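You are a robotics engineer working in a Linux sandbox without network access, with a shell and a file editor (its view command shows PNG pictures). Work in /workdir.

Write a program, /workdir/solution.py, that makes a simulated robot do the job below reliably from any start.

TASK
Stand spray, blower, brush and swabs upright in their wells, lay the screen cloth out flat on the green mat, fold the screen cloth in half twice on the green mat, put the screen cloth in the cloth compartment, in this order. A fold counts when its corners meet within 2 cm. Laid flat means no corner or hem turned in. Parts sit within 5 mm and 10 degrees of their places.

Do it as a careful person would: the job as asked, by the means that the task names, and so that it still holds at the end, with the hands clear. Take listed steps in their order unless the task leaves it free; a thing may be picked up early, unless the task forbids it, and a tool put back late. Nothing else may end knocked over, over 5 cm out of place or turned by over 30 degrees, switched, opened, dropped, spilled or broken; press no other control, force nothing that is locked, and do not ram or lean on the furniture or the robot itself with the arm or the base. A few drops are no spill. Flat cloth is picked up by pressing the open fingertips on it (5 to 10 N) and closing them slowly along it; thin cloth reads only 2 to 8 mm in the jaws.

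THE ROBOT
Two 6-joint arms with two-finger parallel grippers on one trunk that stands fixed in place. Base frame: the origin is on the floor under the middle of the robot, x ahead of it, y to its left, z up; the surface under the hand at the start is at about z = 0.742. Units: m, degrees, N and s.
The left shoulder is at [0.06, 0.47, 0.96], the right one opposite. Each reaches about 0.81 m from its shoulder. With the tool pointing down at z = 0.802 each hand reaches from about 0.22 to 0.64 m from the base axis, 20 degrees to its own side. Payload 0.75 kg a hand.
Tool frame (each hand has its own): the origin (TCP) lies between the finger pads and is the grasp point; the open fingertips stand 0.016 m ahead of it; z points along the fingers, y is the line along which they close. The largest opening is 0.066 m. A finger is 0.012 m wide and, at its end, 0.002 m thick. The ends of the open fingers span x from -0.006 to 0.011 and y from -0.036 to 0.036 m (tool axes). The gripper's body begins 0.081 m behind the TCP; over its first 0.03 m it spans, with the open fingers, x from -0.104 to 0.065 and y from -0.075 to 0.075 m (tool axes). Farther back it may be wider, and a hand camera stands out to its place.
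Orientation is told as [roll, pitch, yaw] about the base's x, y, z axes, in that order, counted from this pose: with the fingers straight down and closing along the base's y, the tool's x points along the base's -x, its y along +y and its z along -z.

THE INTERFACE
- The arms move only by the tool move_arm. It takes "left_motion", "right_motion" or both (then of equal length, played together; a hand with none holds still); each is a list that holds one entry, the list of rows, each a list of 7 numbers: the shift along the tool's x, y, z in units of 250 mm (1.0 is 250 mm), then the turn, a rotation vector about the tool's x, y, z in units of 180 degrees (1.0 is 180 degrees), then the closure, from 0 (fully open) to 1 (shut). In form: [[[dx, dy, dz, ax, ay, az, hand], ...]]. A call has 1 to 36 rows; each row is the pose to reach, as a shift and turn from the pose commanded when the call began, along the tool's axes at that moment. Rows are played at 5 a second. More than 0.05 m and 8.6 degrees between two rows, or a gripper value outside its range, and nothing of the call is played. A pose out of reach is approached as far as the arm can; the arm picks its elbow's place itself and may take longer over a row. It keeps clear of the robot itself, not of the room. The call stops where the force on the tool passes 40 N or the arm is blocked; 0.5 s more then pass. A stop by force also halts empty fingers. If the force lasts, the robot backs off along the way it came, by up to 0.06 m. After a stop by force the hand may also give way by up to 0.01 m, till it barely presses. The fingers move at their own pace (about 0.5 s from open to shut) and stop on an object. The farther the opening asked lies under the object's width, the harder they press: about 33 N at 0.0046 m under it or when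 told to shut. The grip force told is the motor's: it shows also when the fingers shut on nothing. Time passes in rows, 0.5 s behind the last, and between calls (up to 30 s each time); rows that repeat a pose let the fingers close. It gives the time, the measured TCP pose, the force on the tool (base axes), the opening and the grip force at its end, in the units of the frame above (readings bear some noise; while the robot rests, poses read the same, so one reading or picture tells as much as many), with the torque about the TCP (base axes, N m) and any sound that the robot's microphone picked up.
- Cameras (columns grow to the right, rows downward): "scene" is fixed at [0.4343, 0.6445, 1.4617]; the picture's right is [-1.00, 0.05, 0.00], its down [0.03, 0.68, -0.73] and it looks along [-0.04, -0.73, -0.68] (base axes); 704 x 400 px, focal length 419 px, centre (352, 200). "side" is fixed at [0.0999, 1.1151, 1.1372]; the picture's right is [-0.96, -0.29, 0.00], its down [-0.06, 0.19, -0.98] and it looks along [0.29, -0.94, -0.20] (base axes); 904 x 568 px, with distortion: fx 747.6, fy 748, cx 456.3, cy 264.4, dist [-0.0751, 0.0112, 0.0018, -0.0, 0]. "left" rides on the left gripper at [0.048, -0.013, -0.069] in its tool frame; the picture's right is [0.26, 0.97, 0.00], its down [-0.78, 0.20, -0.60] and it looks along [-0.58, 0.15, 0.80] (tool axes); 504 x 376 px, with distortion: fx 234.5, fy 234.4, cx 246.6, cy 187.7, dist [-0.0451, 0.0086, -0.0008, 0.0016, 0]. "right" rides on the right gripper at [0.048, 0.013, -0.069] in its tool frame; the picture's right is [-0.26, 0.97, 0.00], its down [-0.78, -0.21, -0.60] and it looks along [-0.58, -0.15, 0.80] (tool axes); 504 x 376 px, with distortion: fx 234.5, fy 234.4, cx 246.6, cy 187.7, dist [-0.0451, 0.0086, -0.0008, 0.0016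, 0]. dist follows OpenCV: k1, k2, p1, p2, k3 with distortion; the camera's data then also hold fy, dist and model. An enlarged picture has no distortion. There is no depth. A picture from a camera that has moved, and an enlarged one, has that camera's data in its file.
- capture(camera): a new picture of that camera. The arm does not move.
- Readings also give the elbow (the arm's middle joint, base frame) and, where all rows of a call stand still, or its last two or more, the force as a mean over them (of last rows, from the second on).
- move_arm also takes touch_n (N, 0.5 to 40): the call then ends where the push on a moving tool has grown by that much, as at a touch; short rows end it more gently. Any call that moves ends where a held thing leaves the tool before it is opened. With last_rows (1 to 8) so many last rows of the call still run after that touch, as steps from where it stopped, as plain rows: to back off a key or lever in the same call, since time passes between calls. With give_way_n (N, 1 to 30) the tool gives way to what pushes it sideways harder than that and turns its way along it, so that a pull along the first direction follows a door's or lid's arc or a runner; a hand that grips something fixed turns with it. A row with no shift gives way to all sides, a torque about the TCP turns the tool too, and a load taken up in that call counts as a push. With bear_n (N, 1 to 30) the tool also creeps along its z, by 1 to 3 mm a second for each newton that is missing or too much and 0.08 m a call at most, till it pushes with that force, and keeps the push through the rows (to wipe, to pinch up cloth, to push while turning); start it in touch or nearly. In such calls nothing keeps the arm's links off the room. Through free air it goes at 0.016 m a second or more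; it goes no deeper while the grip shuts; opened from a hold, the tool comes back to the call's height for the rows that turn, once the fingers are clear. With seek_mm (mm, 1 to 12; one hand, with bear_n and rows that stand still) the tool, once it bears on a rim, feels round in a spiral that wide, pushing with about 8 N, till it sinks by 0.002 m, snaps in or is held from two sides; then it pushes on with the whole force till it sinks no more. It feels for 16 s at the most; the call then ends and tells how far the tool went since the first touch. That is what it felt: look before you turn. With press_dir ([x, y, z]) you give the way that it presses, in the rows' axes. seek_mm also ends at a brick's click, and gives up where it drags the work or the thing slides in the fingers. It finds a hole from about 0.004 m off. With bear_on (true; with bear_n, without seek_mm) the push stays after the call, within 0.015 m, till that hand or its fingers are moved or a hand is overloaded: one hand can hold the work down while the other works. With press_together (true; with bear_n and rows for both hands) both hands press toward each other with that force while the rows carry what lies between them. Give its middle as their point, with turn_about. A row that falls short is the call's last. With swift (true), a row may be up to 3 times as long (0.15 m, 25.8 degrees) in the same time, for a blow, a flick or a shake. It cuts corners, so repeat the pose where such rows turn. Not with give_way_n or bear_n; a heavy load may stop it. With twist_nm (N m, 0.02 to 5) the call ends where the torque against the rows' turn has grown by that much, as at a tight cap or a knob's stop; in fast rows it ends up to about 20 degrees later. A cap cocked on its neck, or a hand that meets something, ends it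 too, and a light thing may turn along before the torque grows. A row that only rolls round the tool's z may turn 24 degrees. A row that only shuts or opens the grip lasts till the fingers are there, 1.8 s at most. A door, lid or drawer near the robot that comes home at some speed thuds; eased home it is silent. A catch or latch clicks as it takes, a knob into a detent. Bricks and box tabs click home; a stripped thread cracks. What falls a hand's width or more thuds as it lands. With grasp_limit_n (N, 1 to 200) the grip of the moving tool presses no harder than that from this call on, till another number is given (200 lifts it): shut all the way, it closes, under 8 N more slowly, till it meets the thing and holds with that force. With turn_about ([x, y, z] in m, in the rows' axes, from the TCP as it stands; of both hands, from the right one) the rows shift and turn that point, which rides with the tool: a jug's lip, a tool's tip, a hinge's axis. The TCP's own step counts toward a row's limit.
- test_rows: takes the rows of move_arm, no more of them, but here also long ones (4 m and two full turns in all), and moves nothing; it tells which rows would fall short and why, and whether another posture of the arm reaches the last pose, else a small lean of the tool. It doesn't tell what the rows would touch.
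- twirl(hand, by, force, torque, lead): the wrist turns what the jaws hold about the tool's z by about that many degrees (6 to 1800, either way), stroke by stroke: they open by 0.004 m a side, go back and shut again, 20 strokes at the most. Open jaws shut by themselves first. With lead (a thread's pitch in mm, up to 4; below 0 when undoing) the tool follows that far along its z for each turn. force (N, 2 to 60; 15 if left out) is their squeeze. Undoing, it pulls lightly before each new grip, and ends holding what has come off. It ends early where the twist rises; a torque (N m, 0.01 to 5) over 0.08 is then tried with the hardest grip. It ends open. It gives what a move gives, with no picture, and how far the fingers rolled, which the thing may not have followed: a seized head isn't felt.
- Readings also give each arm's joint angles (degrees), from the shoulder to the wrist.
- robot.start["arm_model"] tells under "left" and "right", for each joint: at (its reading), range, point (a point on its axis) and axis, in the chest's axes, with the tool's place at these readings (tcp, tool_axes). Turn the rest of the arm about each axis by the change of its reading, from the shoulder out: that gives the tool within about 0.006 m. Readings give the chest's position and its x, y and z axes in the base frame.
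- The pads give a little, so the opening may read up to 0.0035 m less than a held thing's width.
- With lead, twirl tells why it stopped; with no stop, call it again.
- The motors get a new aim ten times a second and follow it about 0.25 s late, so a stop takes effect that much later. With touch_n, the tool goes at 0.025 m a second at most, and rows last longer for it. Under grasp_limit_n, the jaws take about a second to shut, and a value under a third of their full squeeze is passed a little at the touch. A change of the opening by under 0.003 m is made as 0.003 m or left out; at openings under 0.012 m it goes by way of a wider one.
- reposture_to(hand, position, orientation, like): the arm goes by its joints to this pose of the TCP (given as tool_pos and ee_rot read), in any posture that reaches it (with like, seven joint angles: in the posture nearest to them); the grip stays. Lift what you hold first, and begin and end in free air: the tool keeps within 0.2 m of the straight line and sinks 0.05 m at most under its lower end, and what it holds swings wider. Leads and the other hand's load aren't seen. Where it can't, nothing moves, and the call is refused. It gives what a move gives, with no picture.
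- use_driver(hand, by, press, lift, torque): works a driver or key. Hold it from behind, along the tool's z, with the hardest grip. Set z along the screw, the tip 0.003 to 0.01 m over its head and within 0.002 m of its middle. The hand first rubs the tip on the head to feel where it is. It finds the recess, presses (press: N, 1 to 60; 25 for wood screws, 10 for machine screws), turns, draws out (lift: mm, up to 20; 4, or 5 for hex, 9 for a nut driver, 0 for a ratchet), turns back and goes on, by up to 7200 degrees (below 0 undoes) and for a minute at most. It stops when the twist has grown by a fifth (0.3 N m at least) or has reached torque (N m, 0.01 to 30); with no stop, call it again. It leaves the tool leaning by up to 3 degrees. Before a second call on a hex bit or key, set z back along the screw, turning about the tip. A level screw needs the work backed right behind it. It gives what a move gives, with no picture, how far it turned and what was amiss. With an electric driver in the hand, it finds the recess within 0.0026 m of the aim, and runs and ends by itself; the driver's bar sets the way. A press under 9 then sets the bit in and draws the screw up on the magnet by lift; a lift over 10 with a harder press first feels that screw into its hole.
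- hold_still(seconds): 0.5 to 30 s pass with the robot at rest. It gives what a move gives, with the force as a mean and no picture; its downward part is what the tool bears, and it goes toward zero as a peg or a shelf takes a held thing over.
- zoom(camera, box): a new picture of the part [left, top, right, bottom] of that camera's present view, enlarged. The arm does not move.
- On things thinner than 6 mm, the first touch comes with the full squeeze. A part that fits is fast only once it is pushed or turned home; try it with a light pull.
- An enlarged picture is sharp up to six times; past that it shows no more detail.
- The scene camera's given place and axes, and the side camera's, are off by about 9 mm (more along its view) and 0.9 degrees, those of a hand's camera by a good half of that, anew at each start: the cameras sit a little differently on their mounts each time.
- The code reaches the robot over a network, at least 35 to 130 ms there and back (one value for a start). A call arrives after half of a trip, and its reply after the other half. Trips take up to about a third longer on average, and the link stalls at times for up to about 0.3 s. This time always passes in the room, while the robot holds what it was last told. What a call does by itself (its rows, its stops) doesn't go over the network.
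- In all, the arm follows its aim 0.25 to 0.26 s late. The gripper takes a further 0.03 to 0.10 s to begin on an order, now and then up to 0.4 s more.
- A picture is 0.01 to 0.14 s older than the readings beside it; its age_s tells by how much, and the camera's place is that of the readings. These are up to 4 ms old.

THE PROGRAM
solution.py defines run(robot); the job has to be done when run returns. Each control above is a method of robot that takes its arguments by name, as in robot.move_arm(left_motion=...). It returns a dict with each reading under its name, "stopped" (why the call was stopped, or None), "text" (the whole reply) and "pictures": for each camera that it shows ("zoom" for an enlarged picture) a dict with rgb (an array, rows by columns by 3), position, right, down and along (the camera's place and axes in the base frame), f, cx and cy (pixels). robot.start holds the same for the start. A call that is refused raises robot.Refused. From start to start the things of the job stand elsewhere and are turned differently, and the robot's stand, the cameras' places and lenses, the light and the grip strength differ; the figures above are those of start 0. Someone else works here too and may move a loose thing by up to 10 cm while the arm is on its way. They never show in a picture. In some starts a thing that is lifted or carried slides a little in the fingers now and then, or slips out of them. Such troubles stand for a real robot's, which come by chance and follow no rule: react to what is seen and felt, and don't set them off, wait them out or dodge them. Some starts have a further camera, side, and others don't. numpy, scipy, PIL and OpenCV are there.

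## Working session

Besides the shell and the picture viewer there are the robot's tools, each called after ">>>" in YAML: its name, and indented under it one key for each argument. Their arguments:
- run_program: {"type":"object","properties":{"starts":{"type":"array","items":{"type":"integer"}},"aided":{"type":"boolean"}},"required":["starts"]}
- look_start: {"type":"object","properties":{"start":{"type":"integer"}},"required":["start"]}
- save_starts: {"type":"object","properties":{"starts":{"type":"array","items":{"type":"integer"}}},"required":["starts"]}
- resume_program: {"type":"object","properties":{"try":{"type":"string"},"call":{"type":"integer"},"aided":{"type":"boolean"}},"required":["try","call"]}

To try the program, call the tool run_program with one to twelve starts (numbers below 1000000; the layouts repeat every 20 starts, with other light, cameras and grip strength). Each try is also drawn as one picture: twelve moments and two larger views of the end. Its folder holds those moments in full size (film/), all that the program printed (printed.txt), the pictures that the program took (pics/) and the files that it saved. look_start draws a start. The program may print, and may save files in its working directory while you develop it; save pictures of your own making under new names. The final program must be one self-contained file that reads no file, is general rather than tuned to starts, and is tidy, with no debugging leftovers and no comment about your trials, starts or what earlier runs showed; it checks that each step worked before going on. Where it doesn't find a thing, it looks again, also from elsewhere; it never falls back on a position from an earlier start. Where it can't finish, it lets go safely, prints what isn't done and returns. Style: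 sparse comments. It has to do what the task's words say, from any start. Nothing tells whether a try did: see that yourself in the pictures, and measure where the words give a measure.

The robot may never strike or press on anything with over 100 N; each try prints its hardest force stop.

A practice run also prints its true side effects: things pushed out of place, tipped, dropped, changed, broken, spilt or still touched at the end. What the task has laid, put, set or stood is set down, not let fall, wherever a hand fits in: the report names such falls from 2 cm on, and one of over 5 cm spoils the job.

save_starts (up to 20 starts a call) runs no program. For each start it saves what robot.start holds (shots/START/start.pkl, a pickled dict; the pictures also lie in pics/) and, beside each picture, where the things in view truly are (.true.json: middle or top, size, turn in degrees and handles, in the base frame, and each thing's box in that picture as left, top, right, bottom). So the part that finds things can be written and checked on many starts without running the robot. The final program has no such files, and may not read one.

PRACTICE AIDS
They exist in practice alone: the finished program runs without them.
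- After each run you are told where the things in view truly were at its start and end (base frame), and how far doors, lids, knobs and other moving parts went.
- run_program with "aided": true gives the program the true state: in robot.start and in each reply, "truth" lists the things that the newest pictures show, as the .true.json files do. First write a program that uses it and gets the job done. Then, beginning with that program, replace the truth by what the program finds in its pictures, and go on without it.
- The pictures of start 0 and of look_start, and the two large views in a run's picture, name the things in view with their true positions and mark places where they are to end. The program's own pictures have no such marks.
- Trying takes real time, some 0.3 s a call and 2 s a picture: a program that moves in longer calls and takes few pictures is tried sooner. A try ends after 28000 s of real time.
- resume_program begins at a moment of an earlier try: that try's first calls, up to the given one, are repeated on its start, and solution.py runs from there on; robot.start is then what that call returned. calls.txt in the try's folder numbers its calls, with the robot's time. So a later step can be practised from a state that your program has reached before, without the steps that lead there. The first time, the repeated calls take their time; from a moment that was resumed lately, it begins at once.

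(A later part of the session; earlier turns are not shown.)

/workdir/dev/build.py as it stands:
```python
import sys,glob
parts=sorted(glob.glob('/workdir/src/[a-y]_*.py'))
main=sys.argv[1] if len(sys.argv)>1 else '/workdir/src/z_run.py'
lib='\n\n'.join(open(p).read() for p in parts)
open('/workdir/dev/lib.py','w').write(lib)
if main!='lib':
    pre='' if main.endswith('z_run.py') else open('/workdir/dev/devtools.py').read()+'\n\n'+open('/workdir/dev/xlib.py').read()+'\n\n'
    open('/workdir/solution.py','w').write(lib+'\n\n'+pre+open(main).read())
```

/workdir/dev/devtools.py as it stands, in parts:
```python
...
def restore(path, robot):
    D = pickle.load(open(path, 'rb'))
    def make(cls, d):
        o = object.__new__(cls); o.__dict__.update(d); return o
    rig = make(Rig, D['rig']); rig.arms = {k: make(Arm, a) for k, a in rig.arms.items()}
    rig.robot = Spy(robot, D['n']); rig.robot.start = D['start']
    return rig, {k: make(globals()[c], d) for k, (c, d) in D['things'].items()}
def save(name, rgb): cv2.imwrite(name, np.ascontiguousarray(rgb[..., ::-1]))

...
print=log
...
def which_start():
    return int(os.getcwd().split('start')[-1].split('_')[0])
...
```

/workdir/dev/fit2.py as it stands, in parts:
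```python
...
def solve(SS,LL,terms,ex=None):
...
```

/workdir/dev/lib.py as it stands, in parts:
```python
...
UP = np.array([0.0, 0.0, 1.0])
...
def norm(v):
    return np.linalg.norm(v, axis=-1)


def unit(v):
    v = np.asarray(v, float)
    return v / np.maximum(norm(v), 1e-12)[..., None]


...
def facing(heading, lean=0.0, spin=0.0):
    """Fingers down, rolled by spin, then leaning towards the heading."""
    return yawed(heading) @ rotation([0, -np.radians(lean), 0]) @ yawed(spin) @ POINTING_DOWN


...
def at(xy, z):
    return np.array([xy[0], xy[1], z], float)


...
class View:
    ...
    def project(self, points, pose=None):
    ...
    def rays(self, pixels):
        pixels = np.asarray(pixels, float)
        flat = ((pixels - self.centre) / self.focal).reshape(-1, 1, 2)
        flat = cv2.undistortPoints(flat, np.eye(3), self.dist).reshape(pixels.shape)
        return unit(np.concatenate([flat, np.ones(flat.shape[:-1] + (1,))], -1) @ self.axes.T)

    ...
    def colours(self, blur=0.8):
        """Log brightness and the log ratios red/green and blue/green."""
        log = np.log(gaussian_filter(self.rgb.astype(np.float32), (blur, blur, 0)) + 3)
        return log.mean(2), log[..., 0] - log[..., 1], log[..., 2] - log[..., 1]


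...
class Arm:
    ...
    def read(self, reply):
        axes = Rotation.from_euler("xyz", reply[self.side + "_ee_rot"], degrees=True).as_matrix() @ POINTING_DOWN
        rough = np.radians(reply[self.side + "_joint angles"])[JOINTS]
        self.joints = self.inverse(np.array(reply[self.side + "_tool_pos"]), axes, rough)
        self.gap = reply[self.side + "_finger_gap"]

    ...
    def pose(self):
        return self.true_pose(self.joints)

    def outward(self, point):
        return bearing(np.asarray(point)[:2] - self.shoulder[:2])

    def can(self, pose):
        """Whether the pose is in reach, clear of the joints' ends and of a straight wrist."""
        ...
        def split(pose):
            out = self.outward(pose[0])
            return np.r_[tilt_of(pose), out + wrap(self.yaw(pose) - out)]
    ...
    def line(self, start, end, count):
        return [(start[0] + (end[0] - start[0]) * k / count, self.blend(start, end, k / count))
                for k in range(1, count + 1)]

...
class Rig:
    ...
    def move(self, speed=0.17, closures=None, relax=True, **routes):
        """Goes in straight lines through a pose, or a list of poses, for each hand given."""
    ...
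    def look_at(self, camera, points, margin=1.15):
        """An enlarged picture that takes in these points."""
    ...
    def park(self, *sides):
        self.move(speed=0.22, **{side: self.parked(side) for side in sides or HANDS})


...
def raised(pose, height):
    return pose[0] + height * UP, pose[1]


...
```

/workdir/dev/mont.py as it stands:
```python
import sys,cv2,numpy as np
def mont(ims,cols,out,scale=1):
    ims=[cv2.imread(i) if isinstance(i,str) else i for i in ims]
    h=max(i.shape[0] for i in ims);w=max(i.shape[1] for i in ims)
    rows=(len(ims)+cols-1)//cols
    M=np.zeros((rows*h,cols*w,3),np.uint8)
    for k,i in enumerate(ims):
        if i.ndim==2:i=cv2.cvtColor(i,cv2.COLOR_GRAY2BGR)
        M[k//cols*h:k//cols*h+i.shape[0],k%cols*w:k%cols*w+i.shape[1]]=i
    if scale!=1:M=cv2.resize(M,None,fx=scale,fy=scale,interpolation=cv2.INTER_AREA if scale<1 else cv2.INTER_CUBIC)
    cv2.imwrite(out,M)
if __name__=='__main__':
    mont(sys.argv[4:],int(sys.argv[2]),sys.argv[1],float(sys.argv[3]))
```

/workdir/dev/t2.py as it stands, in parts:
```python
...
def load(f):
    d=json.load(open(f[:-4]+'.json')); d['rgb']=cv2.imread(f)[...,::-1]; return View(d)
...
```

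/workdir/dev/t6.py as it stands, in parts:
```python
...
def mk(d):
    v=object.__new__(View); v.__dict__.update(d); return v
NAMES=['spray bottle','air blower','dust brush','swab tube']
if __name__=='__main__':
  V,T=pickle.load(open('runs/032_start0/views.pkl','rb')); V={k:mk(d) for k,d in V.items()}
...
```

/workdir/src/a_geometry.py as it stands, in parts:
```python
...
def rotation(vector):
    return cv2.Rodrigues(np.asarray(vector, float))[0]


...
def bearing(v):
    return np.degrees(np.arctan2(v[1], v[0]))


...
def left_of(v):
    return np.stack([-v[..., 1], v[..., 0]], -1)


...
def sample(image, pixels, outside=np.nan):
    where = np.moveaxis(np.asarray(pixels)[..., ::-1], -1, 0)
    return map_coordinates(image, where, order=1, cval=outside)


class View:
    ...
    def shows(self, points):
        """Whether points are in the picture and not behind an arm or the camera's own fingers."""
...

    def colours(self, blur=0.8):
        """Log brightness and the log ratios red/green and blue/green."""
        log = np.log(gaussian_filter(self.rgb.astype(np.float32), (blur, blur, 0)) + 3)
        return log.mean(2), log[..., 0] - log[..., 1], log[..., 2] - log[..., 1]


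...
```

View /workdir/tmp/m1.png

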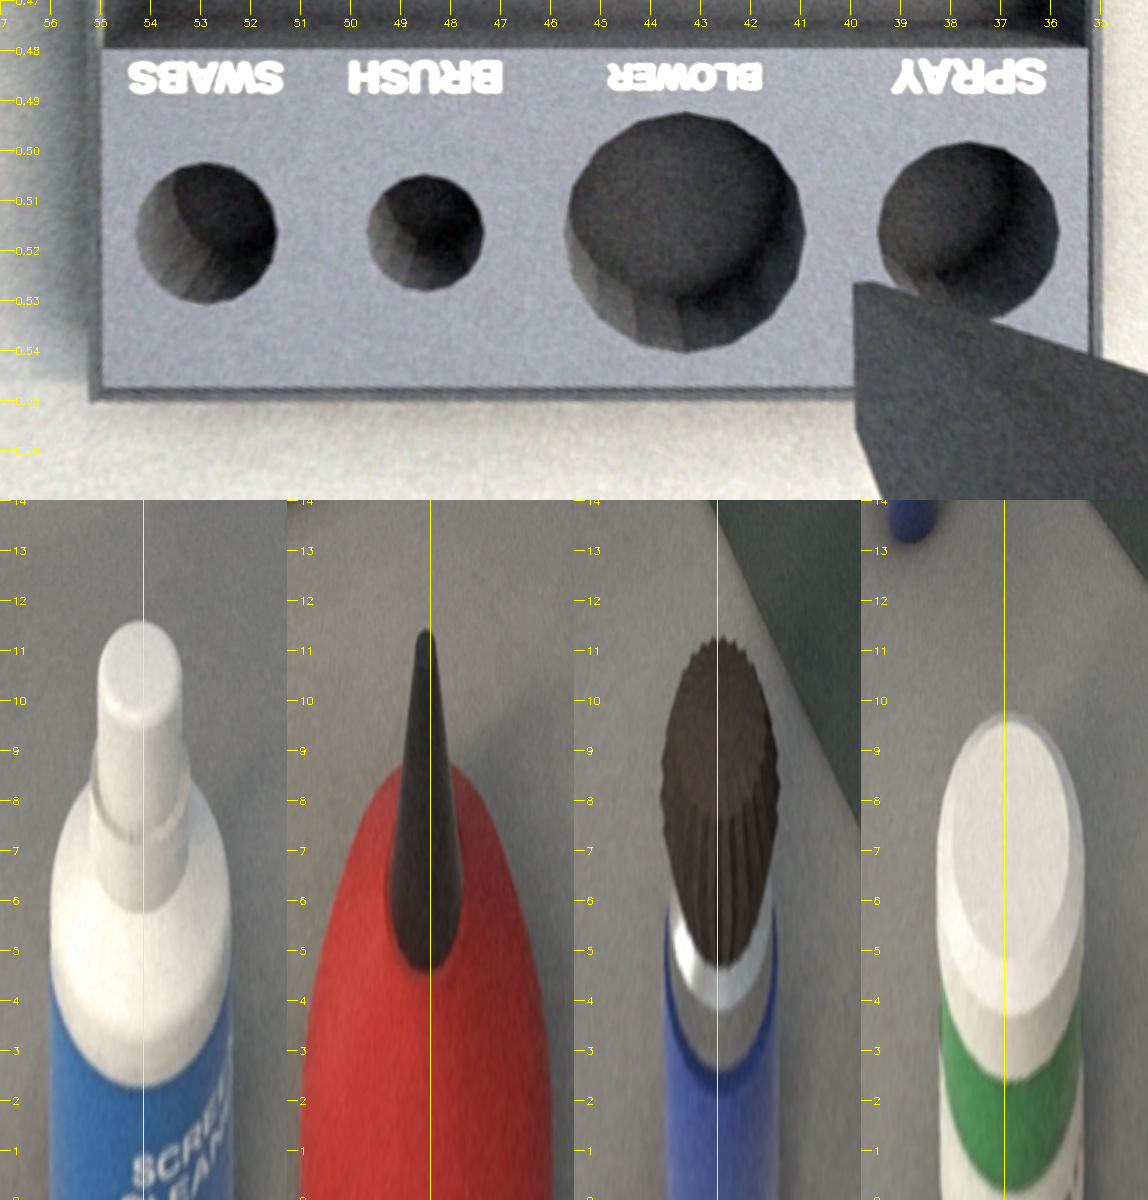

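```bash
cd /workdir
cat > dev/t7.py <<'E'
import sys,pickle,json,glob; sys.path.insert(0,'/workdir/dev')
from lib import *; from t2 import load
R={}
for n in range(20):
  for cam in ('scene','left','side'):
    f=f'shots/{n}/pics/000_{cam}.png'
    if not glob.glob(f): continue
    v=load(f); L,r,b=v.colours(.6)
    for t in json.load(open(f[:-4]+'.true.json'))['things']:
      if 'box' not in t: continue
      x0,y0,x1,y1=np.clip(t['box'],0,None); s=np.s_[y0:y1,x0:x1]
      d={'spray bottle':(-.9,.45),'air blower':(1,0),'dust brush':(-.3,.9),'swab tube':(-.7,-.7),'network plug':(-.6,.8),'sound plug':(-.7,-.7),'green mat':(-.7,-.7)}.get(t['name'])
      if d is None or r[s].size<100: continue
      k=r[s]*d[0]+b[s]*d[1]; m=k>=np.percentile(k,88)
      R.setdefault((t['name'],cam=='left'),[]).append([np.median(a[s][m]) for a in (L,r,b)])
for k,a in sorted(R.items()):
    a=np.array(a); print(k,len(a),*[np.percentile(a[:,i],[5,25,50,75,95]).round(2) for i in range(3)])
for n in range(20):
    T={t['name']:t for f in glob.glob(f'shots/{n}/pics/*.true.json') for t in json.load(open(f))['things']}
    print(n,[T[k]['centre'][:2] if k in T else None for k in ['spray bottle','air blower','dust brush','swab tube','screen cloth']],T['screen cloth']['top_z'],[(k,t.get('centre'),t.get('size')) for k,t in T.items() if 'test' in k or 'card' in k or 'sign' in k][:1] if n<2 else '')
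E
python3 dev/t7.py; python3 dev/mont.py tmp/m1.png 3 0.7 shots/{1,3,4,7,9,14}/pics/000_scene.png
```

```text
('air blower', False) 40 [4.   4.13 4.26 4.36 4.46] [1.06 1.14 1.19 1.22 1.25] [-0.2  -0.15 -0.11 -0.08 -0.03]
('air blower', True) 9 [3.89 4.07 4.15 4.26 4.33] [1.12 1.15 1.17 1.19 1.28] [-0.21 -0.12 -0.1  -0.08 -0.06]
('dust brush', False) 40 [4.05 4.16 4.22 4.33 4.48] [-0.37 -0.3  -0.26 -0.18 -0.08] [0.38 0.55 0.6  0.63 0.68]
('dust brush', True) 9 [3.89 4.03 4.17 4.27 4.4 ] [-0.25 -0.23 -0.19 -0.16 -0.1 ] [0.43 0.49 0.54 0.55 0.58]
('network plug', False) 41 [4.19 4.34 4.51 4.76 4.86] [-0.55 -0.52 -0.45 -0.4  -0.28] [0.43 0.48 0.5  0.54 0.58]
('network plug', True) 17 [3.84 4.02 4.22 4.49 4.6 ] [-0.45 -0.43 -0.39 -0.37 -0.32] [0.43 0.49 0.5  0.52 0.55]
('sound plug', False) 24 [4.25 4.37 4.46 4.6  4.86] [-0.7  -0.68 -0.63 -0.6  -0.42] [-0.67 -0.65 -0.6  -0.57 -0.48]
('sound plug', True) 8 [4.2  4.4  4.61 4.76 4.86] [-0.62 -0.61 -0.59 -0.56 -0.53] [-0.67 -0.63 -0.61 -0.57 -0.55]
('spray bottle', False) 40 [4.25 4.39 4.47 4.57 4.64] [-0.76 -0.71 -0.63 -0.48 -0.24] [0.28 0.36 0.41 0.43 0.46]
('spray bottle', True) 9 [4.08 4.37 4.41 4.45 4.57] [-0.65 -0.56 -0.51 -0.41 -0.22] [0.26 0.32 0.38 0.41 0.43]
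('swab tube', False) 40 [4.03 4.19 4.32 4.43 4.53] [-0.71 -0.61 -0.55 -0.34 -0.17] [-0.57 -0.52 -0.47 -0.39 -0.26]
('swab tube', True) 11 [4.03 4.14 4.21 4.27 4.36] [-0.55 -0.42 -0.33 -0.27 -0.13] [-0.45 -0.4  -0.36 -0.34 -0.27]
0 [[0.667, 0.201], [0.616, 0.315], [0.564, 0.133], [0.46, 0.172], [0.347, 0.143]] 0.809 []
1 [[0.466, 0.31], [0.622, 0.128], [0.497, 0.107], [0.604, 0.2], [0.379, 0.17]] 0.811 []
2 [[0.622, 0.301], [0.555, 0.181], [0.467, 0.151], [0.473, 0.258], [0.406, 0.124]] 0.802 
3 [[0.587, 0.405], [0.556, 0.249], [0.546, 0.136], [0.594, 0.329], [0.371, 0.138]] 0.819 
4 [[0.539, 0.2], [0.7, 0.21], [0.565, 0.129], [0.646, 0.371], [0.386, 0.252]] 0.8 
5 [[0.608, 0.289], [0.385, 0.338], [0.471, 0.133], [0.618, 0.217], [0.353, 0.117]] 0.796 
6 [[0.511, 0.249], [0.671, 0.176], [0.542, 0.131], [0.482, 0.164], [0.394, 0.191]] 0.8 
7 [[0.421, 0.344], [0.539, 0.226], [0.641, 0.108], [0.662, 0.193], [0.325, 0.168]] 0.791 
8 [[0.529, 0.25], [0.437, 0.358], [0.542, 0.117], [0.477, 0.109], [0.305, 0.168]] 0.791 
9 [[0.465, 0.302], [0.516, 0.177], [0.505, 0.112], [0.601, 0.192], [0.349, 0.184]] 0.794 
10 [[0.547, 0.281], [0.525, 0.164], [0.634, 0.127], [0.465, 0.199], [0.342, 0.166]] 0.812 
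11 [[0.43, 0.215], [0.679, 0.13], [0.469, 0.129], [0.676, 0.291], [0.357, 0.145]] 0.79 
12 [[0.671, 0.18], [0.531, 0.235], [0.54, 0.17], [0.41, 0.357], [0.33, 0.152]] 0.804 
13 [[0.575, 0.367], [0.569, 0.264], [0.537, 0.126], [0.357, 0.33], [0.361, 0.106]] 0.796 
14 [[0.664, 0.145], [0.469, 0.325], [0.489, 0.151], [0.438, 0.175], [0.331, 0.176]] 0.802 
15 [[0.433, 0.233], [0.629, 0.347], [0.517, 0.131], [0.541, 0.343], [0.365, 0.125]] 0.806 
16 [[0.736, 0.25], [0.589, 0.172], [0.507, 0.137], [0.471, 0.218], [0.407, 0.225]] 0.801 
17 [[0.646, 0.205], [0.552, 0.247], [0.5, 0.131], [0.588, 0.377], [0.372, 0.136]] 0.823 
18 [[0.699, 0.271], [0.529, 0.188], [0.552, 0.114], [0.496, 0.313], [0.332, 0.182]] 0.811 
19 [[0.516, 0.181], [0.65, 0.25], [0.444, 0.136], [0.66, 0.358], [0.344, 0.152]] 0.795 
```

View /workdir/tmp/m1.png

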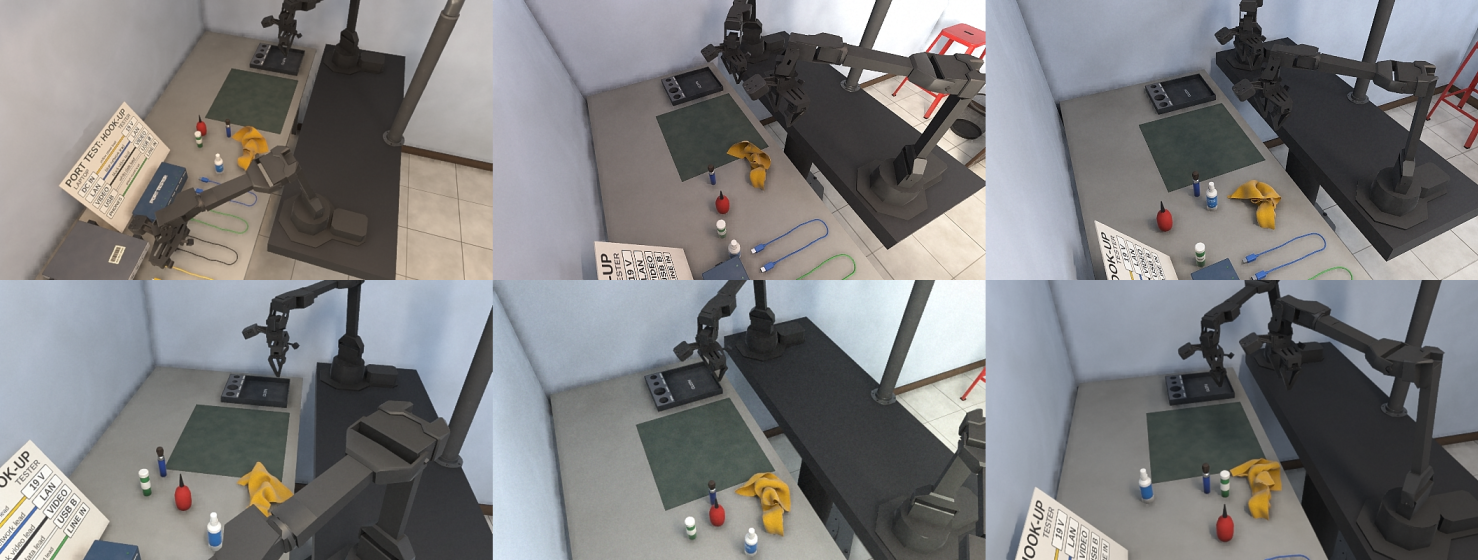

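```bash
cd /workdir; cat > src/d_items.py <<'E'
# ---------------------------------------------------------------- seeing the items and the case

class Item:
    """An upright part: its outline of (height, radius) in mm, the coloured stretches of it, and its well."""

    def __init__(self, name, outline, coloured, colour, grip, well):
        self.name, self.coloured, self.colour = name, coloured, np.array(colour)
        self.heights, self.radii = np.array(outline, float).T / 1000
        self.height, self.radius, self.grip = self.heights[-1], self.radii.max(), grip
        self.well, self.well_radius = np.array(well[:2]), well[2]
        self.middle = (self.heights[min(coloured)] + self.heights[max(coloured) + 1]) / 2
        self.foot, self.axis, self.packed = None, UP, False

    def mask(self, view):
        """How much each pixel has the item's colour, from 0 to 1."""
        _, red, blue = view.colours(0.7)
        way = unit(self.colour)
        along, across = red * way[0] + blue * way[1], red * way[1] - blue * way[0]
        strength = np.clip(along / norm(self.colour) * 2.5 - 0.7, 0, 1)
        return (strength * np.clip(3 - abs(across) / (0.03 + 0.09 * along.clip(0)), 0, 1)).astype(np.float32)

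    def rings(self, foot, axis):
        side = unit(np.cross(axis, [0.6, 0.8, 0.013]))
        angles = np.linspace(0, 2 * np.pi, 24, endpoint=False)[:, None]
        circle = np.cos(angles) * side + np.sin(angles) * np.cross(axis, side)
        return foot + self.heights[:, None, None] * axis + self.radii[:, None, None] * circle

    def draw(self, canvas, pixels, eye_height, value=1):
        """Paints the coloured stretches, and blanks what the others hide."""
        middles = (self.heights[1:] + self.heights[:-1]) / 2
        for k in np.argsort(-abs(middles - eye_height)):
            hull = cv2.convexHull(np.int32(np.clip(pixels[k:k + 2].reshape(-1, 2), -2000, 2000) * 16))
            cv2.fillConvexPoly(canvas, hull, 255 * value * (k in self.coloured), cv2.LINE_AA, 4)
        return canvas


def kit():
    return [
        Item("spray", [(0, 15), (2, 17), (14, 17), (62, 17), (71, 17), (85, 9.5), (100, 9.5), (118, 8)],
             {2}, (-0.7, 0.42), 0.064, (0.1013, 0.0745, 0.018)),
        Item("blower", [(0, 13), (8, 19), (20, 22.5), (33, 23), (48, 21), (62, 15.5), (76, 7), (125, 2)],
             set(range(6)), (1.17, -0.1), 0.046, (0.1013, 0.0178, 0.024)),
        Item("brush", [(0, 11), (62, 11), (62.1, 9.5), (80, 9.5), (100, 11.5), (111, 8)],
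             {0}, (-0.25, 0.58), 0.06, (0.1013, -0.034, 0.0118)),
        Item("swabs", [(0, 13), (22, 13), (50, 13), (70, 13), (70.1, 14), (88, 14)],
             {0, 2}, (-0.6, -0.52), 0.062, (0.1013, -0.0778, 0.0142)),
    ]
E
python3 dev/build.py lib; cat > dev/t8.py <<'E'
from t6 import *
V,T=pickle.load(open('runs/032_start0/views.pkl','rb')); V={k:mk(d) for k,d in V.items()}
def tri(obs):
    A=0;b=0
    for k,p in obs:
        r=V[k].rays(np.array([p],float))[0]; M=np.eye(3)-np.outer(r,r); A=A+M; b=b+M@V[k].position
    return np.linalg.solve(A,b).round(3)
f=lambda x,y,c:((x-c*453.6)/.9,(y-338)/.9)
print('sign top',tri([('b0',f(249,618,0)),('b1',f(621,634,1))]),'sign foot',tri([('b0',f(266,503,0)),('b1',f(672,502,1))]),'box',tri([('b0',f(335,463,0)),('b1',f(744,480,1))]))
out=[]
for k,(n,it) in enumerate(zip(NAMES,kit())):
    foot=at(np.array(T[n]['centre'][:2])+[-.0055,.0005],.74); row=[]
    for key in ('a%d'%k,'b0','b1'):
        v=V[key]; px=v.project(it.rings(foot,UP)); lo,hi=px.min((0,1)),px.max((0,1)); c=(lo+hi)/2; s=300/((hi-lo).max()*1.15)
        M=np.array([[s,0,150-s*c[0]],[0,s,150-s*c[1]]]); im=cv2.warpAffine(v.rgb,M,(300,300),flags=cv2.INTER_CUBIC)
        q=(px-c)*s+150
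        for r in q: cv2.polylines(im,[np.int32(r*16)],True,(255,255,0),1,cv2.LINE_AA,4)
        row.append(im)
        if key[0]=='a': row.append(np.dstack([cv2.warpAffine(it.mask(v),M,(300,300))*255,it.draw(np.zeros((300,300),np.uint8),q,1)*.6,np.zeros((300,300))]).astype(np.uint8))
    out.append(np.vstack(row))
cv2.imwrite('tmp/m1.png',np.hstack(out)[...,::-1])
E
cd dev/.. && PYTHONPATH=dev python3 dev/t8.py
```

```text
Traceback (most recent call last):
  File "/workdir/dev/t8.py", line 1, in <module>
    from t6 import *
  File "/workdir/dev/t6.py", line 2, in <module>
    from lib import *
  File "/workdir/dev/lib.py", line 4, in <module>
    import cv2
ModuleNotFoundError: No module named 'cv2'
```

View /workdir/tmp/m1.png

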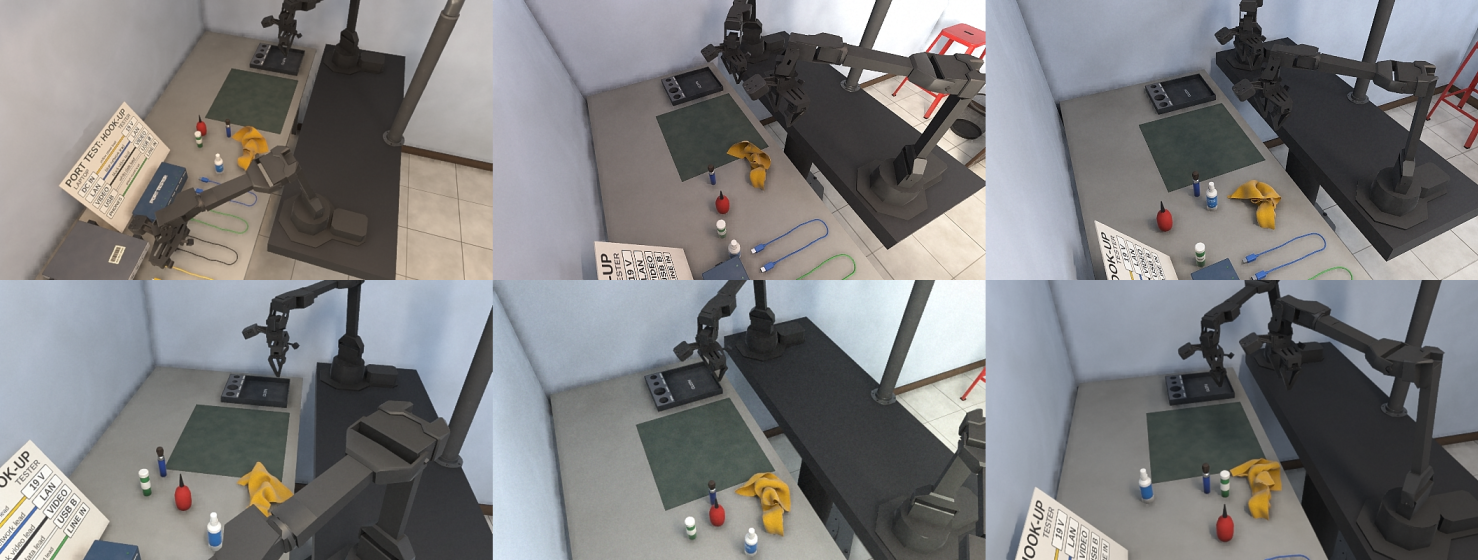

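```bash
cd /workdir; python3 dev/t8.py
```

```text
sign top [0.857 0.318 1.001] sign foot [0.695 0.321 0.771] box [0.586 0.429 0.74 ]
```

View /workdir/tmp/m1.png

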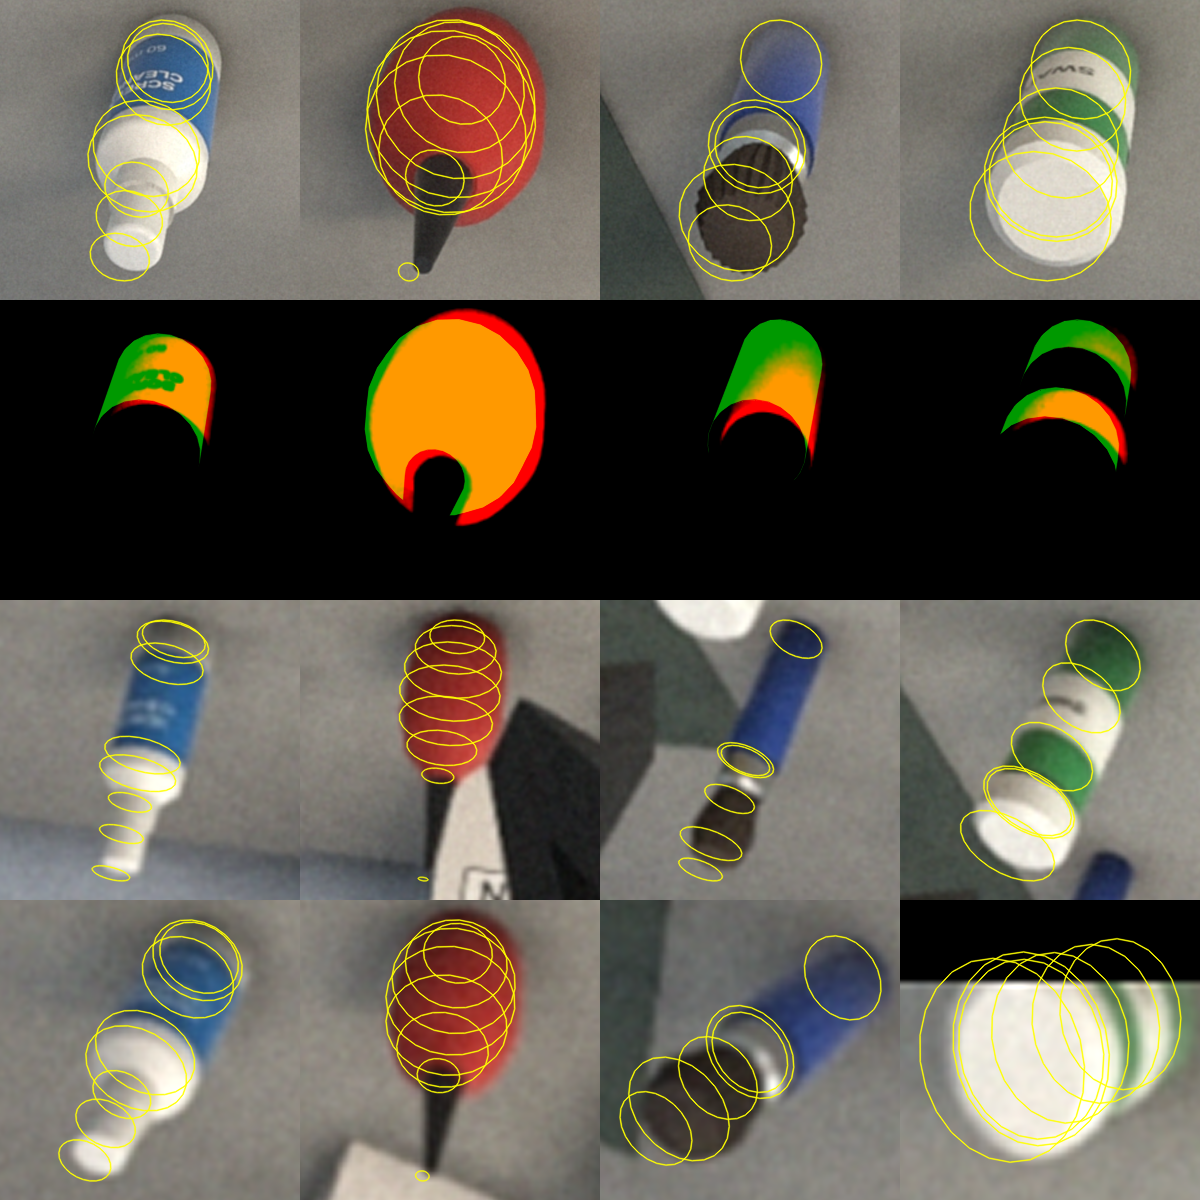

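```bash
cd /workdir; cat > src/d_items.py <<'E'
# ---------------------------------------------------------------- seeing the items and the case

CASE_Z = 0.768
FLOOR_Z = 0.744
CASE_SIZE = (0.27, 0.204)
COMPARTMENT = np.array([-0.034, 0.0])


class Item:
    """A turned part. Its outline gives height and radius in mm; the marked rings of it show as edges."""

    def __init__(self, name, outline, marked, coloured, colour, grip, well):
        self.name, self.marked, self.coloured, self.colour = name, marked, coloured, np.array(colour)
        self.heights, self.radii = np.array(outline, float).T / 1000
        self.height, self.radius, self.grip = self.heights[-1], self.radii.max(), grip
        self.well, self.well_radius = np.array(well[:2]), well[2]
        self.middle = (self.heights[min(coloured)] + self.heights[max(coloured) + 1]) / 2
        self.foot, self.axis, self.packed = None, UP, False

    def radius_at(self, heights):
        return np.interp(heights, self.heights, self.radii, left=-1, right=-1)

    def surface(self, foot, axis, step=0.006):
        """Points all over it, with their heights."""
        heights, angles = np.meshgrid(np.arange(0.001, self.height, step), np.arange(0, 2 * np.pi, step / self.radius))
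        local = cylindrical(self.radius_at(heights), angles, heights).reshape(-1, 3)
        return foot + local @ upright_to(axis).T, local[:, 2]

    def hides(self, local, eye):
        """Whether the item is in the way between the eye and these points, both in its own frame."""
        path = local[:, None] + unit(eye - local)[:, None] * np.linspace(0.001, self.height, 50)[:, None]
        return (norm(path[..., :2]) < self.radius_at(path[..., 2]) - 0.0004).any(1)

    def edges(self, foot, axis, view):
        """The visible points of its outline and rings, in its own frame, and their normals in the picture."""
        frame = upright_to(axis)
        eye = (view.position - foot) @ frame
        heights = np.arange(0.002, self.height - 0.001, 0.003)
        radii = self.radius_at(heights)
        slopes = (self.radius_at(heights + 0.0005) - radii) / 0.0005
        cosine = (radii + slopes * (eye[2] - heights)) / max(norm(eye[:2]), 1e-4)
        heights, radii, slopes, cosine = (a[abs(cosine) < 0.97] for a in (heights, radii, slopes, cosine))
        sides = np.radians(bearing(eye)) + np.outer((1, -1), np.arccos(cosine))
        pairs = [(cylindrical(radii, angles, heights), cylindrical(radii + 0.001 * slopes, angles, heights + 0.001))
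                 for angles in sides]
        for k in self.marked:
            angles = np.arange(0, 2 * np.pi, 0.003 / self.radii[k])
            pairs.append([cylindrical(self.radii[k], angles + turn, self.heights[k]) for turn in (0, 0.05)])
        local, beside = (np.concatenate(part) for part in zip(*pairs))
        points = foot + local @ frame.T
        normals = left_of(unit(view.project(foot + beside @ frame.T) - view.project(points)))
        seen = view.shows(points) & ~self.hides(local, eye)
        return local[seen], normals[seen]

    def mask(self, view):
        _, red, blue = view.colours(0.7)
        way = unit(self.colour)
        along, across = red * way[0] + blue * way[1], red * way[1] - blue * way[0]
        return (along > 0.42 * norm(self.colour)) & (abs(across) < 0.08 + 0.3 * along)

    def colouring(self, foot, axis, views):
        """How much of its coloured stretches has its colour, less how much of the rest has."""
        points, heights = self.surface(foot, axis, 0.003)
        frame, hits, wanted = upright_to(axis), [], []
        for view in views:
            local, eye = (points - foot) @ frame, (view.position - foot) @ frame
            front = (unit(local[:, :2]) * unit(eye[:2] - local[:, :2])).sum(1) > 0.45
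            seen = np.flatnonzero(front & view.shows(points))
            seen = seen[~self.hides(local[seen], eye)]
            hits += list(sample(self.mask(view).astype(np.float32), view.project(points[seen]), 0))
            wanted += list(np.isin(np.searchsorted(self.heights, heights[seen]) - 1, self.coloured))
        hits, wanted = np.array(hits), np.array(wanted, bool)
        return hits[wanted].sum() / (wanted.sum() + 10) - hits[~wanted].sum() / ((~wanted).sum() + 10)

    def fit(self, foot, axis, views, freedom, reaches=(0.008, 0.004, 0.002, 0.0012)):
        """Moves the item onto the edges seen. Freedom has rows of (shift, turn) by which it may well be off."""
        frame, pivot = upright_to(axis), foot + self.grip * axis

        def placed(x):
            change = x @ freedom
            turn = rotation(change[3:])
            return pivot + change[:3] + turn @ (foot - pivot), turn @ axis

        def misses(x):
            at_foot, along = placed(x)
            return np.concatenate([((view.project(at_foot + local @ upright_to(along).T) - pixels) * normals).sum(1) / slack
                                   for view, local, pixels, normals, slack in matches] + [x])

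        x, total = np.zeros(len(freedom)), 0
        for reach in reaches:
            matches, total = [], 0
            for view in views:
                local, normals = self.edges(*placed(x), view)
                scale = view.focal[0] / norm(pivot - view.position)
                pixels = view.project(placed(x)[0] + local @ upright_to(placed(x)[1]).T)
                pixels, found = snap(view, pixels, normals, max(reach * scale, 2.5))
                matches.append((view, local[found], pixels[found], normals[found], max(reach * scale / 3, 0.8)))
                total += len(local)
            x = least_squares(misses, x, loss="cauchy", max_nfev=12).x
        support = (abs(misses(x)[:-len(x)]) < 1.2).sum() / (total + 15)
        return *placed(x), support


def cylindrical(radii, angles, heights):
    return np.stack(np.broadcast_arrays(radii * np.cos(angles), radii * np.sin(angles), heights), -1)


def upright_to(axis):
    """The smallest rotation that takes the vertical to this axis."""
    across = np.cross(UP, axis)
    return rotation(unit(across) * np.arctan2(norm(across), axis[2]))


def snap(view, pixels, normals, reach):
    """Moves pixels along their normals to the clearest edge in reach, and tells which found one."""
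    step = max(reach / 12, 0.4)
    offsets = np.arange(-14, 15) * step
    lines = pixels[:, None] + offsets[:, None] * normals[:, None]
    profile = np.stack([sample(channel, lines) for channel in view.logs(max(0.7, step / 2))], -1)
    change = np.nan_to_num(norm(profile[:, 4:] - profile[:, :-4]))
    weighted = change * np.exp(-(offsets[2:-2] / reach) ** 2)
    best = 1 + weighted[:, 1:-1].argmax(1)
    before, peak, after = (change[np.arange(len(best)), best + k] for k in (-1, 0, 1))
    shift = offsets[best + 2] + step * np.clip((before - after) / np.minimum(2 * (before + after - 2 * peak), -1e-6), -1, 1)
    return pixels + shift[:, None] * normals, (peak > 0.09) & (peak >= np.maximum(before, after))


def kit():
    return [
        Item("spray", [(0, 15), (2, 17), (14, 17), (62, 17), (71, 17), (85, 9.5), (100, 9.5), (100.1, 8), (118, 8)],
             (0, 2, 3, 8), (2,), (-0.66, 0.42), 0.064, (0.1013, 0.0745, 0.018)),
        Item("blower", [(0, 13), (8, 19), (20, 22.5), (33, 23), (48, 21), (62, 15.5), (76, 7), (125, 2)],
             (0, 6, 7), range(6), (1.1, -0.1), 0.05, (0.1013, 0.0178, 0.024)),
        Item("brush", [(0, 11), (62, 11), (62.1, 9.5), (78, 9.5), (103, 11.5), (111, 8)],
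             (0, 1, 3, 4), (0,), (-0.24, 0.54), 0.06, (0.1013, -0.034, 0.0118)),
        Item("swabs", [(0, 13), (22, 13), (50, 13), (70, 13), (70.1, 14), (88, 14)],
             (0, 1, 2, 4, 5), (0, 2), (-0.52, -0.46), 0.062, (0.1013, -0.0778, 0.0142)),
    ]
E
python3 - <<'E'
p='/workdir/src/a_geometry.py'; s=open(p).read()
s=s.replace('''    def colours(self, blur=0.8):
        """Log brightness and the log ratios red/green and blue/green."""
        log = np.log(gaussian_filter(self.rgb.astype(np.float32), (blur, blur, 0)) + 3)
        return log.mean(2), log[..., 0] - log[..., 1], log[..., 2] - log[..., 1]
''','''    def logs(self, blur):
        return cv2.split(np.log(cv2.GaussianBlur(self.rgb.astype(np.float32), (0, 0), blur) + 3))

    def colours(self, blur=0.8):
        """Log brightness and the log ratios red/green and blue/green."""
        red, green, blue = self.logs(blur)
        return (red + green + blue) / 3, red - green, blue - green
''')
open(p,'w').write(s)
E
python3 dev/build.py lib; cat > dev/t8.py <<'E'
from t6 import *
import time
def overlay(it,foot,axis,v,size=300):
    px=v.project(it.surface(foot,axis)[0]); lo,hi=px.min(0).clip(0),np.minimum(px.max(0),v.size); c=(lo+hi)/2; s=size/((hi-lo).max()*1.2)
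    M=np.array([[s,0,size/2-s*c[0]],[0,s,size/2-s*c[1]]]); im=cv2.warpAffine(v.rgb,M,(size,size),flags=cv2.INTER_CUBIC)
    loc,n=it.edges(foot,axis,v)
    for q in (v.project(foot+loc@upright_to(axis).T)-c)*s+size/2: cv2.circle(im,tuple(np.int32(q*16).tolist()),12,(255,255,0),-1,cv2.LINE_AA,4)
    return im
if __name__=='__main__':
  V,T=pickle.load(open('runs/032_start0/views.pkl','rb')); V={k:mk(d) for k,d in V.items()}
  out=[]
  for k,(n,it) in enumerate(zip(NAMES,kit())):
    foot=at(np.array(T[n]['centre'][:2]),.74); vs=[V[key] for key in ('a%d'%k,'b0','b1')]
    for sub in ([vs[0]],[vs[1]],vs):
        t=time.time(); f,a,s=it.fit(foot,UP,sub,np.eye(6)[:2]*.01); print(n,len(sub),((f-foot)*1000).round(1),round(s,2),round(it.colouring(f,a,sub),2),round(time.time()-t,2))
    out.append(np.vstack([overlay(it,f,a,v,400 if 1 else 0) for v in vs[:2]]))
  cv2.imwrite('tmp/m1.png',np.hstack(out)[...,::-1])
E
python3 dev/t8.py
```

```text
spray bottle 1 [-4.4  3.1  0. ] 0.32 0.74 0.1
spray bottle 1 [1.8 1.5 0. ] 0.43 0.86 0.08
spray bottle 3 [-3.2  2.9  0. ] 0.33 0.8 0.23
air blower 1 [-4.8  2.4  0. ] 0.26 0.97 0.1
air blower 1 [-4.1  2.1  0. ] 0.22 0.96 0.08
air blower 3 [-4.4  2.1  0. ] 0.31 0.95 0.23
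dust brush 1 [-2.3  1.   0. ] 0.36 0.62 0.09
dust brush 1 [ 0.9 -0.4  0. ] 0.32 0.87 0.08
dust brush 3 [-2.3  0.9  0. ] 0.3 0.8 0.17
swab tube 1 [ 0.2 -1.4  0. ] 0.13 -0.23 0.07
swab tube 1 [-2.7  0.7  0. ] 0.32 0.8 0.06
swab tube 3 [-2.3  0.4  0. ] 0.29 0.39 0.16
```

View /workdir/tmp/m1.png

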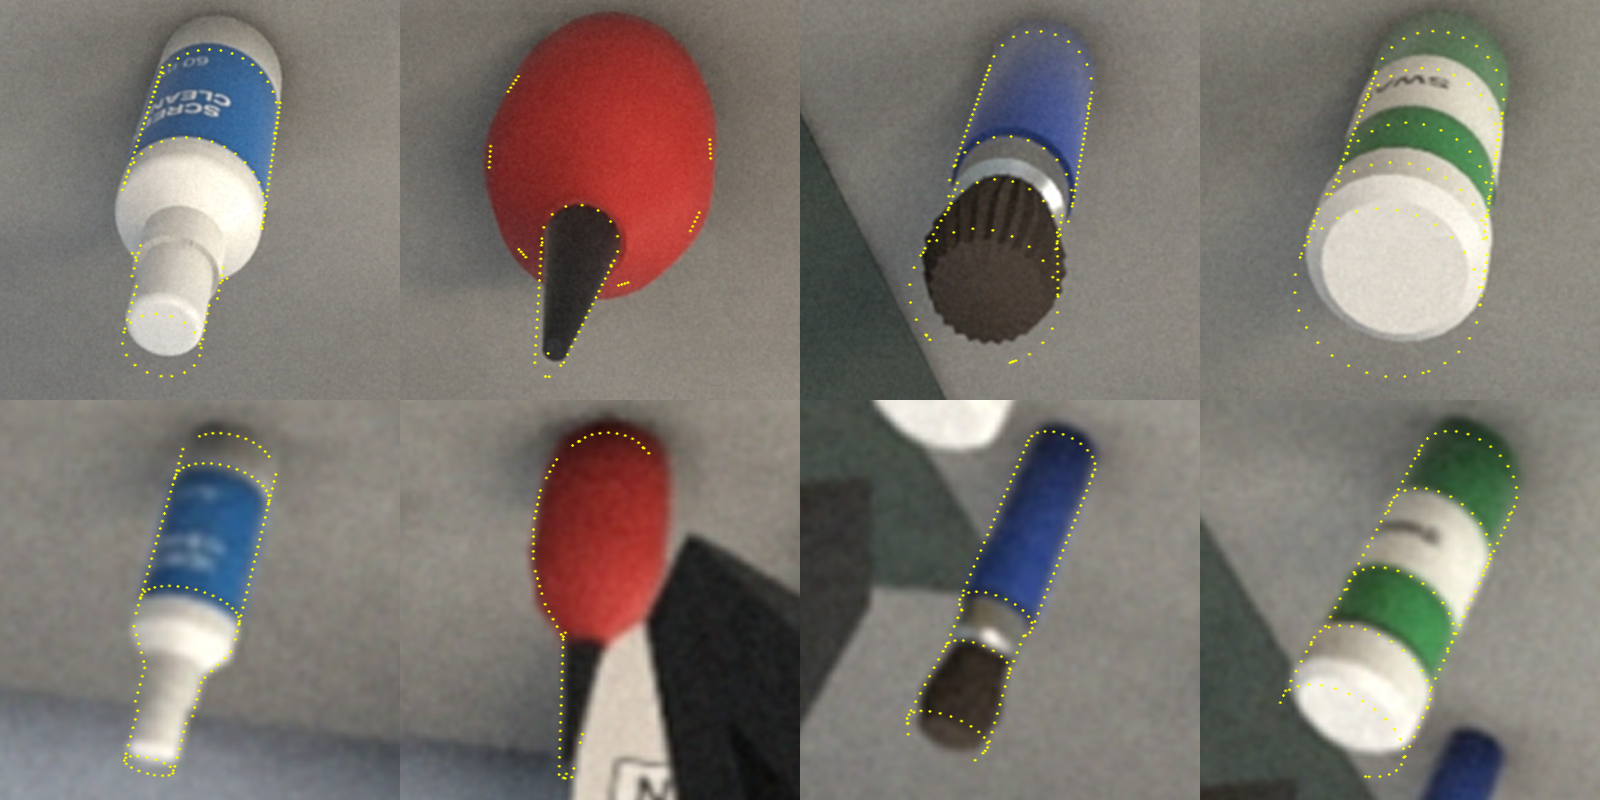

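```bash
cd /workdir; cat > dev/x15.py <<'E'
NAMES=['spray bottle','air blower','dust brush','swab tube']
def run(robot):
  try:
    n=which_start(); rig,th=restore('/workdir/runs/011_start%d/cal.ckpt'%n,robot); mat=th['mat']; L,R=rig.arms['left'],rig.arms['right']
    T={t['name']:t for f in __import__('glob').glob('/workdir/shots/%d/pics/*.true.json'%n) for t in __import__('json').load(open(f))['things']}
    V={}
    def keep(k,v): V[k]=v.__dict__; save(k+'.png',v.rgb)
    for k,nm in enumerate(NAMES):
        c=np.array(T[nm]['centre']); box=c+np.array(list(itertools.product((-.025,.025),(-.025,.025),(-.06,.06))))
        p=[np.array([.47,.30,.84]),np.array([.46,.39,.84]),np.array([.5,.29,.84]),np.array([.44,.33,.84])][k]
        ax=facing(bearing(c-p),62); pose=(p,ax); log(L.can(pose))
        if k==0: rig.move(left=raised(pose,.12))
        rig.move(left=pose); keep('d%d'%k,rig.look_at('left',box,1.0))
    rig.move(left=raised(pose,.15))
    for k,nm in enumerate(NAMES):
        c=np.array(T[nm]['centre']); box=c+np.array(list(itertools.product((-.025,.025),(-.025,.025),(-.06,.06))))
        yaw=L.outward(c)-70; ax=facing(yaw,20); pose=(c-ax@(L.mount[0]+.24*unit([-.42,0,1])),ax)
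        if not L.can(pose): pose=L.reach(pose[0],yaw)
        rig.move(left=pose); keep('e%d'%k,rig.look_at('left',box,1.0))
    rig.park('left')
    rig.move(right=R.reach(np.array([.42,-.1,.85]),60,least=55))
    for k,nm in enumerate(NAMES):
        c=np.array(T[nm]['centre']); box=c+np.array(list(itertools.product((-.025,.025),(-.025,.025),(-.06,.06))))
        keep('f%d'%k,rig.look_at('right',box,1.0))
    pickle.dump((V,T),open('views.pkl','wb'))
  except Exception: log(traceback.format_exc())
E
python3 dev/build.py dev/x15.py
```

```text
(no output)
```

>>> resume_program:
  try: "011_start0"
  call: 49

```text
start 0: the program ran to its end; ended at 106 s after 19 calls; force stops 0; side effects: none; picture: runs/033_start0/film.png
truly, at the start (base frame, m): spray bottle middle [0.667, 0.201, 0.799], turned -78.0 degrees; air blower middle [0.616, 0.315, 0.802], turned 141.0 degrees; dust brush middle [0.564, 0.133, 0.795], turned -72.0 degrees; swab tube middle [0.46, 0.172, 0.784], turned -87.0 degrees; screen cloth middle [0.347, 0.143, 0.762], its own corners [[0.318, 0.245, 0.741], [0.346, 0.139, 0.741], [0.427, 0.106, 0.752], [0.297, 0.167, 0.741]], 21% lying open; green mat top [0.46, -0.12, 0.742], turned 90.0 degrees; cloth compartment top [0.386, -0.455, 0.744], turned -90.0 degrees; network lead middle [0.376, 0.45, 0.743]; network plug middle [0.512, 0.421, 0.747], turned -90.0 degrees; kit case middle [0.42, -0.455, 0.754], turned -90.0 degrees; network plug middle [0.512, 0.479, 0.747], turned -90.0 degrees; sound plug middle [0.513, 0.546, 0.745], turned -90.0 degrees; sound lead middle [0.376, 0.575, 0.743]
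truly, at the end (base frame, m): spray bottle middle [0.667, 0.201, 0.799], turned -78.0 degrees; air blower middle [0.616, 0.315, 0.802], turned 141.0 degrees; dust brush middle [0.564, 0.133, 0.795], turned -72.0 degrees; swab tube middle [0.46, 0.172, 0.784], turned -87.0 degrees; screen cloth middle [0.347, 0.143, 0.762], its own corners [[0.318, 0.245, 0.741], [0.346, 0.139, 0.741], [0.427, 0.106, 0.752], [0.297, 0.167, 0.741]], 21% lying open; green mat top [0.46, -0.12, 0.742], turned 90.0 degrees; cloth compartment top [0.386, -0.455, 0.744], turned -90.0 degrees; sound lead middle [0.376, 0.575, 0.743]; network lead middle [0.376, 0.45, 0.743]; kit case middle [0.42, -0.455, 0.754], turned -90.0 degrees; sound plug middle [0.513, 0.546, 0.745], turned -90.0 degrees; network plug middle [0.512, 0.479, 0.747], turned -90.0 degrees; sound plug middle [0.513, 0.604, 0.745], turned -90.0 degrees; network plug middle [0.512, 0.421, 0.747], turned -90.0 degrees; video plug middle [0.51, 0.671, 0.746], turned -90.0 degrees
```

```bash
cd /workdir; cat runs/033_start0/log.txt; cat > dev/t9.py <<'E'
from t6 import *
V,T=pickle.load(open('runs/033_start0/views.pkl','rb')); V={k:mk(d) for k,d in V.items()}
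out=[]
for k,n in enumerate(NAMES):
    c=np.array(T[n]['centre'])+[-.0045,.003,0]; v=V['d%d'%k]
    d=unit((v.position-c)[:2]); s=left_of(d); st=.00015
    u,z=np.meshgrid(np.arange(-.0285,.0285,st),np.arange(.132,-.012,-st))
    P=np.dstack([c[0]+u*s[0],c[1]+u*s[1],.74+z]); px=v.project(P).astype(np.float32)
    a=(cv2.remap(v.rgb,px,None,cv2.INTER_LINEAR)*1.3).clip(0,255).astype(np.uint8)
    for h in np.arange(0,.131,.01): r=int((.132-h)/st); cv2.line(a,(0,r),(400,r),(255,255,0),1); cv2.putText(a,'%d'%round(h*1000),(2,r-3),0,.4,(255,255,0))
    for w in (-.02,-.01,0,.01,.02): x=int((w+.0285)/st); cv2.line(a,(x,0),(x,1000),(0,255,255),1)
    out.append(a); print(n,v.position[2]-.74,norm((v.position-c)[:2]))
cv2.imwrite('tmp/m1.png',np.hstack(out)[...,::-1])
E
python3 dev/t9.py
```

```text
False
False
True
True
Traceback (most recent call last):
  File "solution.py", line 1335, in run
    rig.move(right=R.reach(np.array([.42,-.1,.85]),60,least=55))
    ~~~~~~~~^^^^^^^^^^^^^^^^^^^^^^^^^^^^^^^^^^^^^^^^^^^^^^^^^^^^
  File "solution.py", line 434, in move
    count = max(self.arms[side].rows_needed(paths[side][-1], end, speed) for side, end in zip(routes, leg))
  File "solution.py", line 434, in <genexpr>
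    count = max(self.arms[side].rows_needed(paths[side][-1], end, speed) for side, end in zip(routes, leg))
                ~~~~~~~~~~~~~~~~~~~~~~~~~~~^^^^^^^^^^^^^^^^^^^^^^^^^^^^^
  File "solution.py", line 356, in rows_needed
    path = [start] + self.line(start, end, 4)
                     ~~~~~~~~~^^^^^^^^^^^^^^^
  File "solution.py", line 352, in line
    return [(start[0] + (end[0] - start[0]) * k / count, self.blend(start, end, k / count))
                         ~~~^^^
TypeError: 'NoneType' object is not subscriptable
Traceback (most recent call last):
  File "/workdir/dev/t9.py", line 2, in <module>
    V,T=pickle.load(open('runs/033_start0/views.pkl','rb')); V={k:mk(d) for k,d in V.items()}
                    ~~~~^^^^^^^^^^^^^^^^^^^^^^^^^^^^^^^^^^
FileNotFoundError: [Errno 2] No such file or directory: 'runs/033_start0/views.pkl'
```

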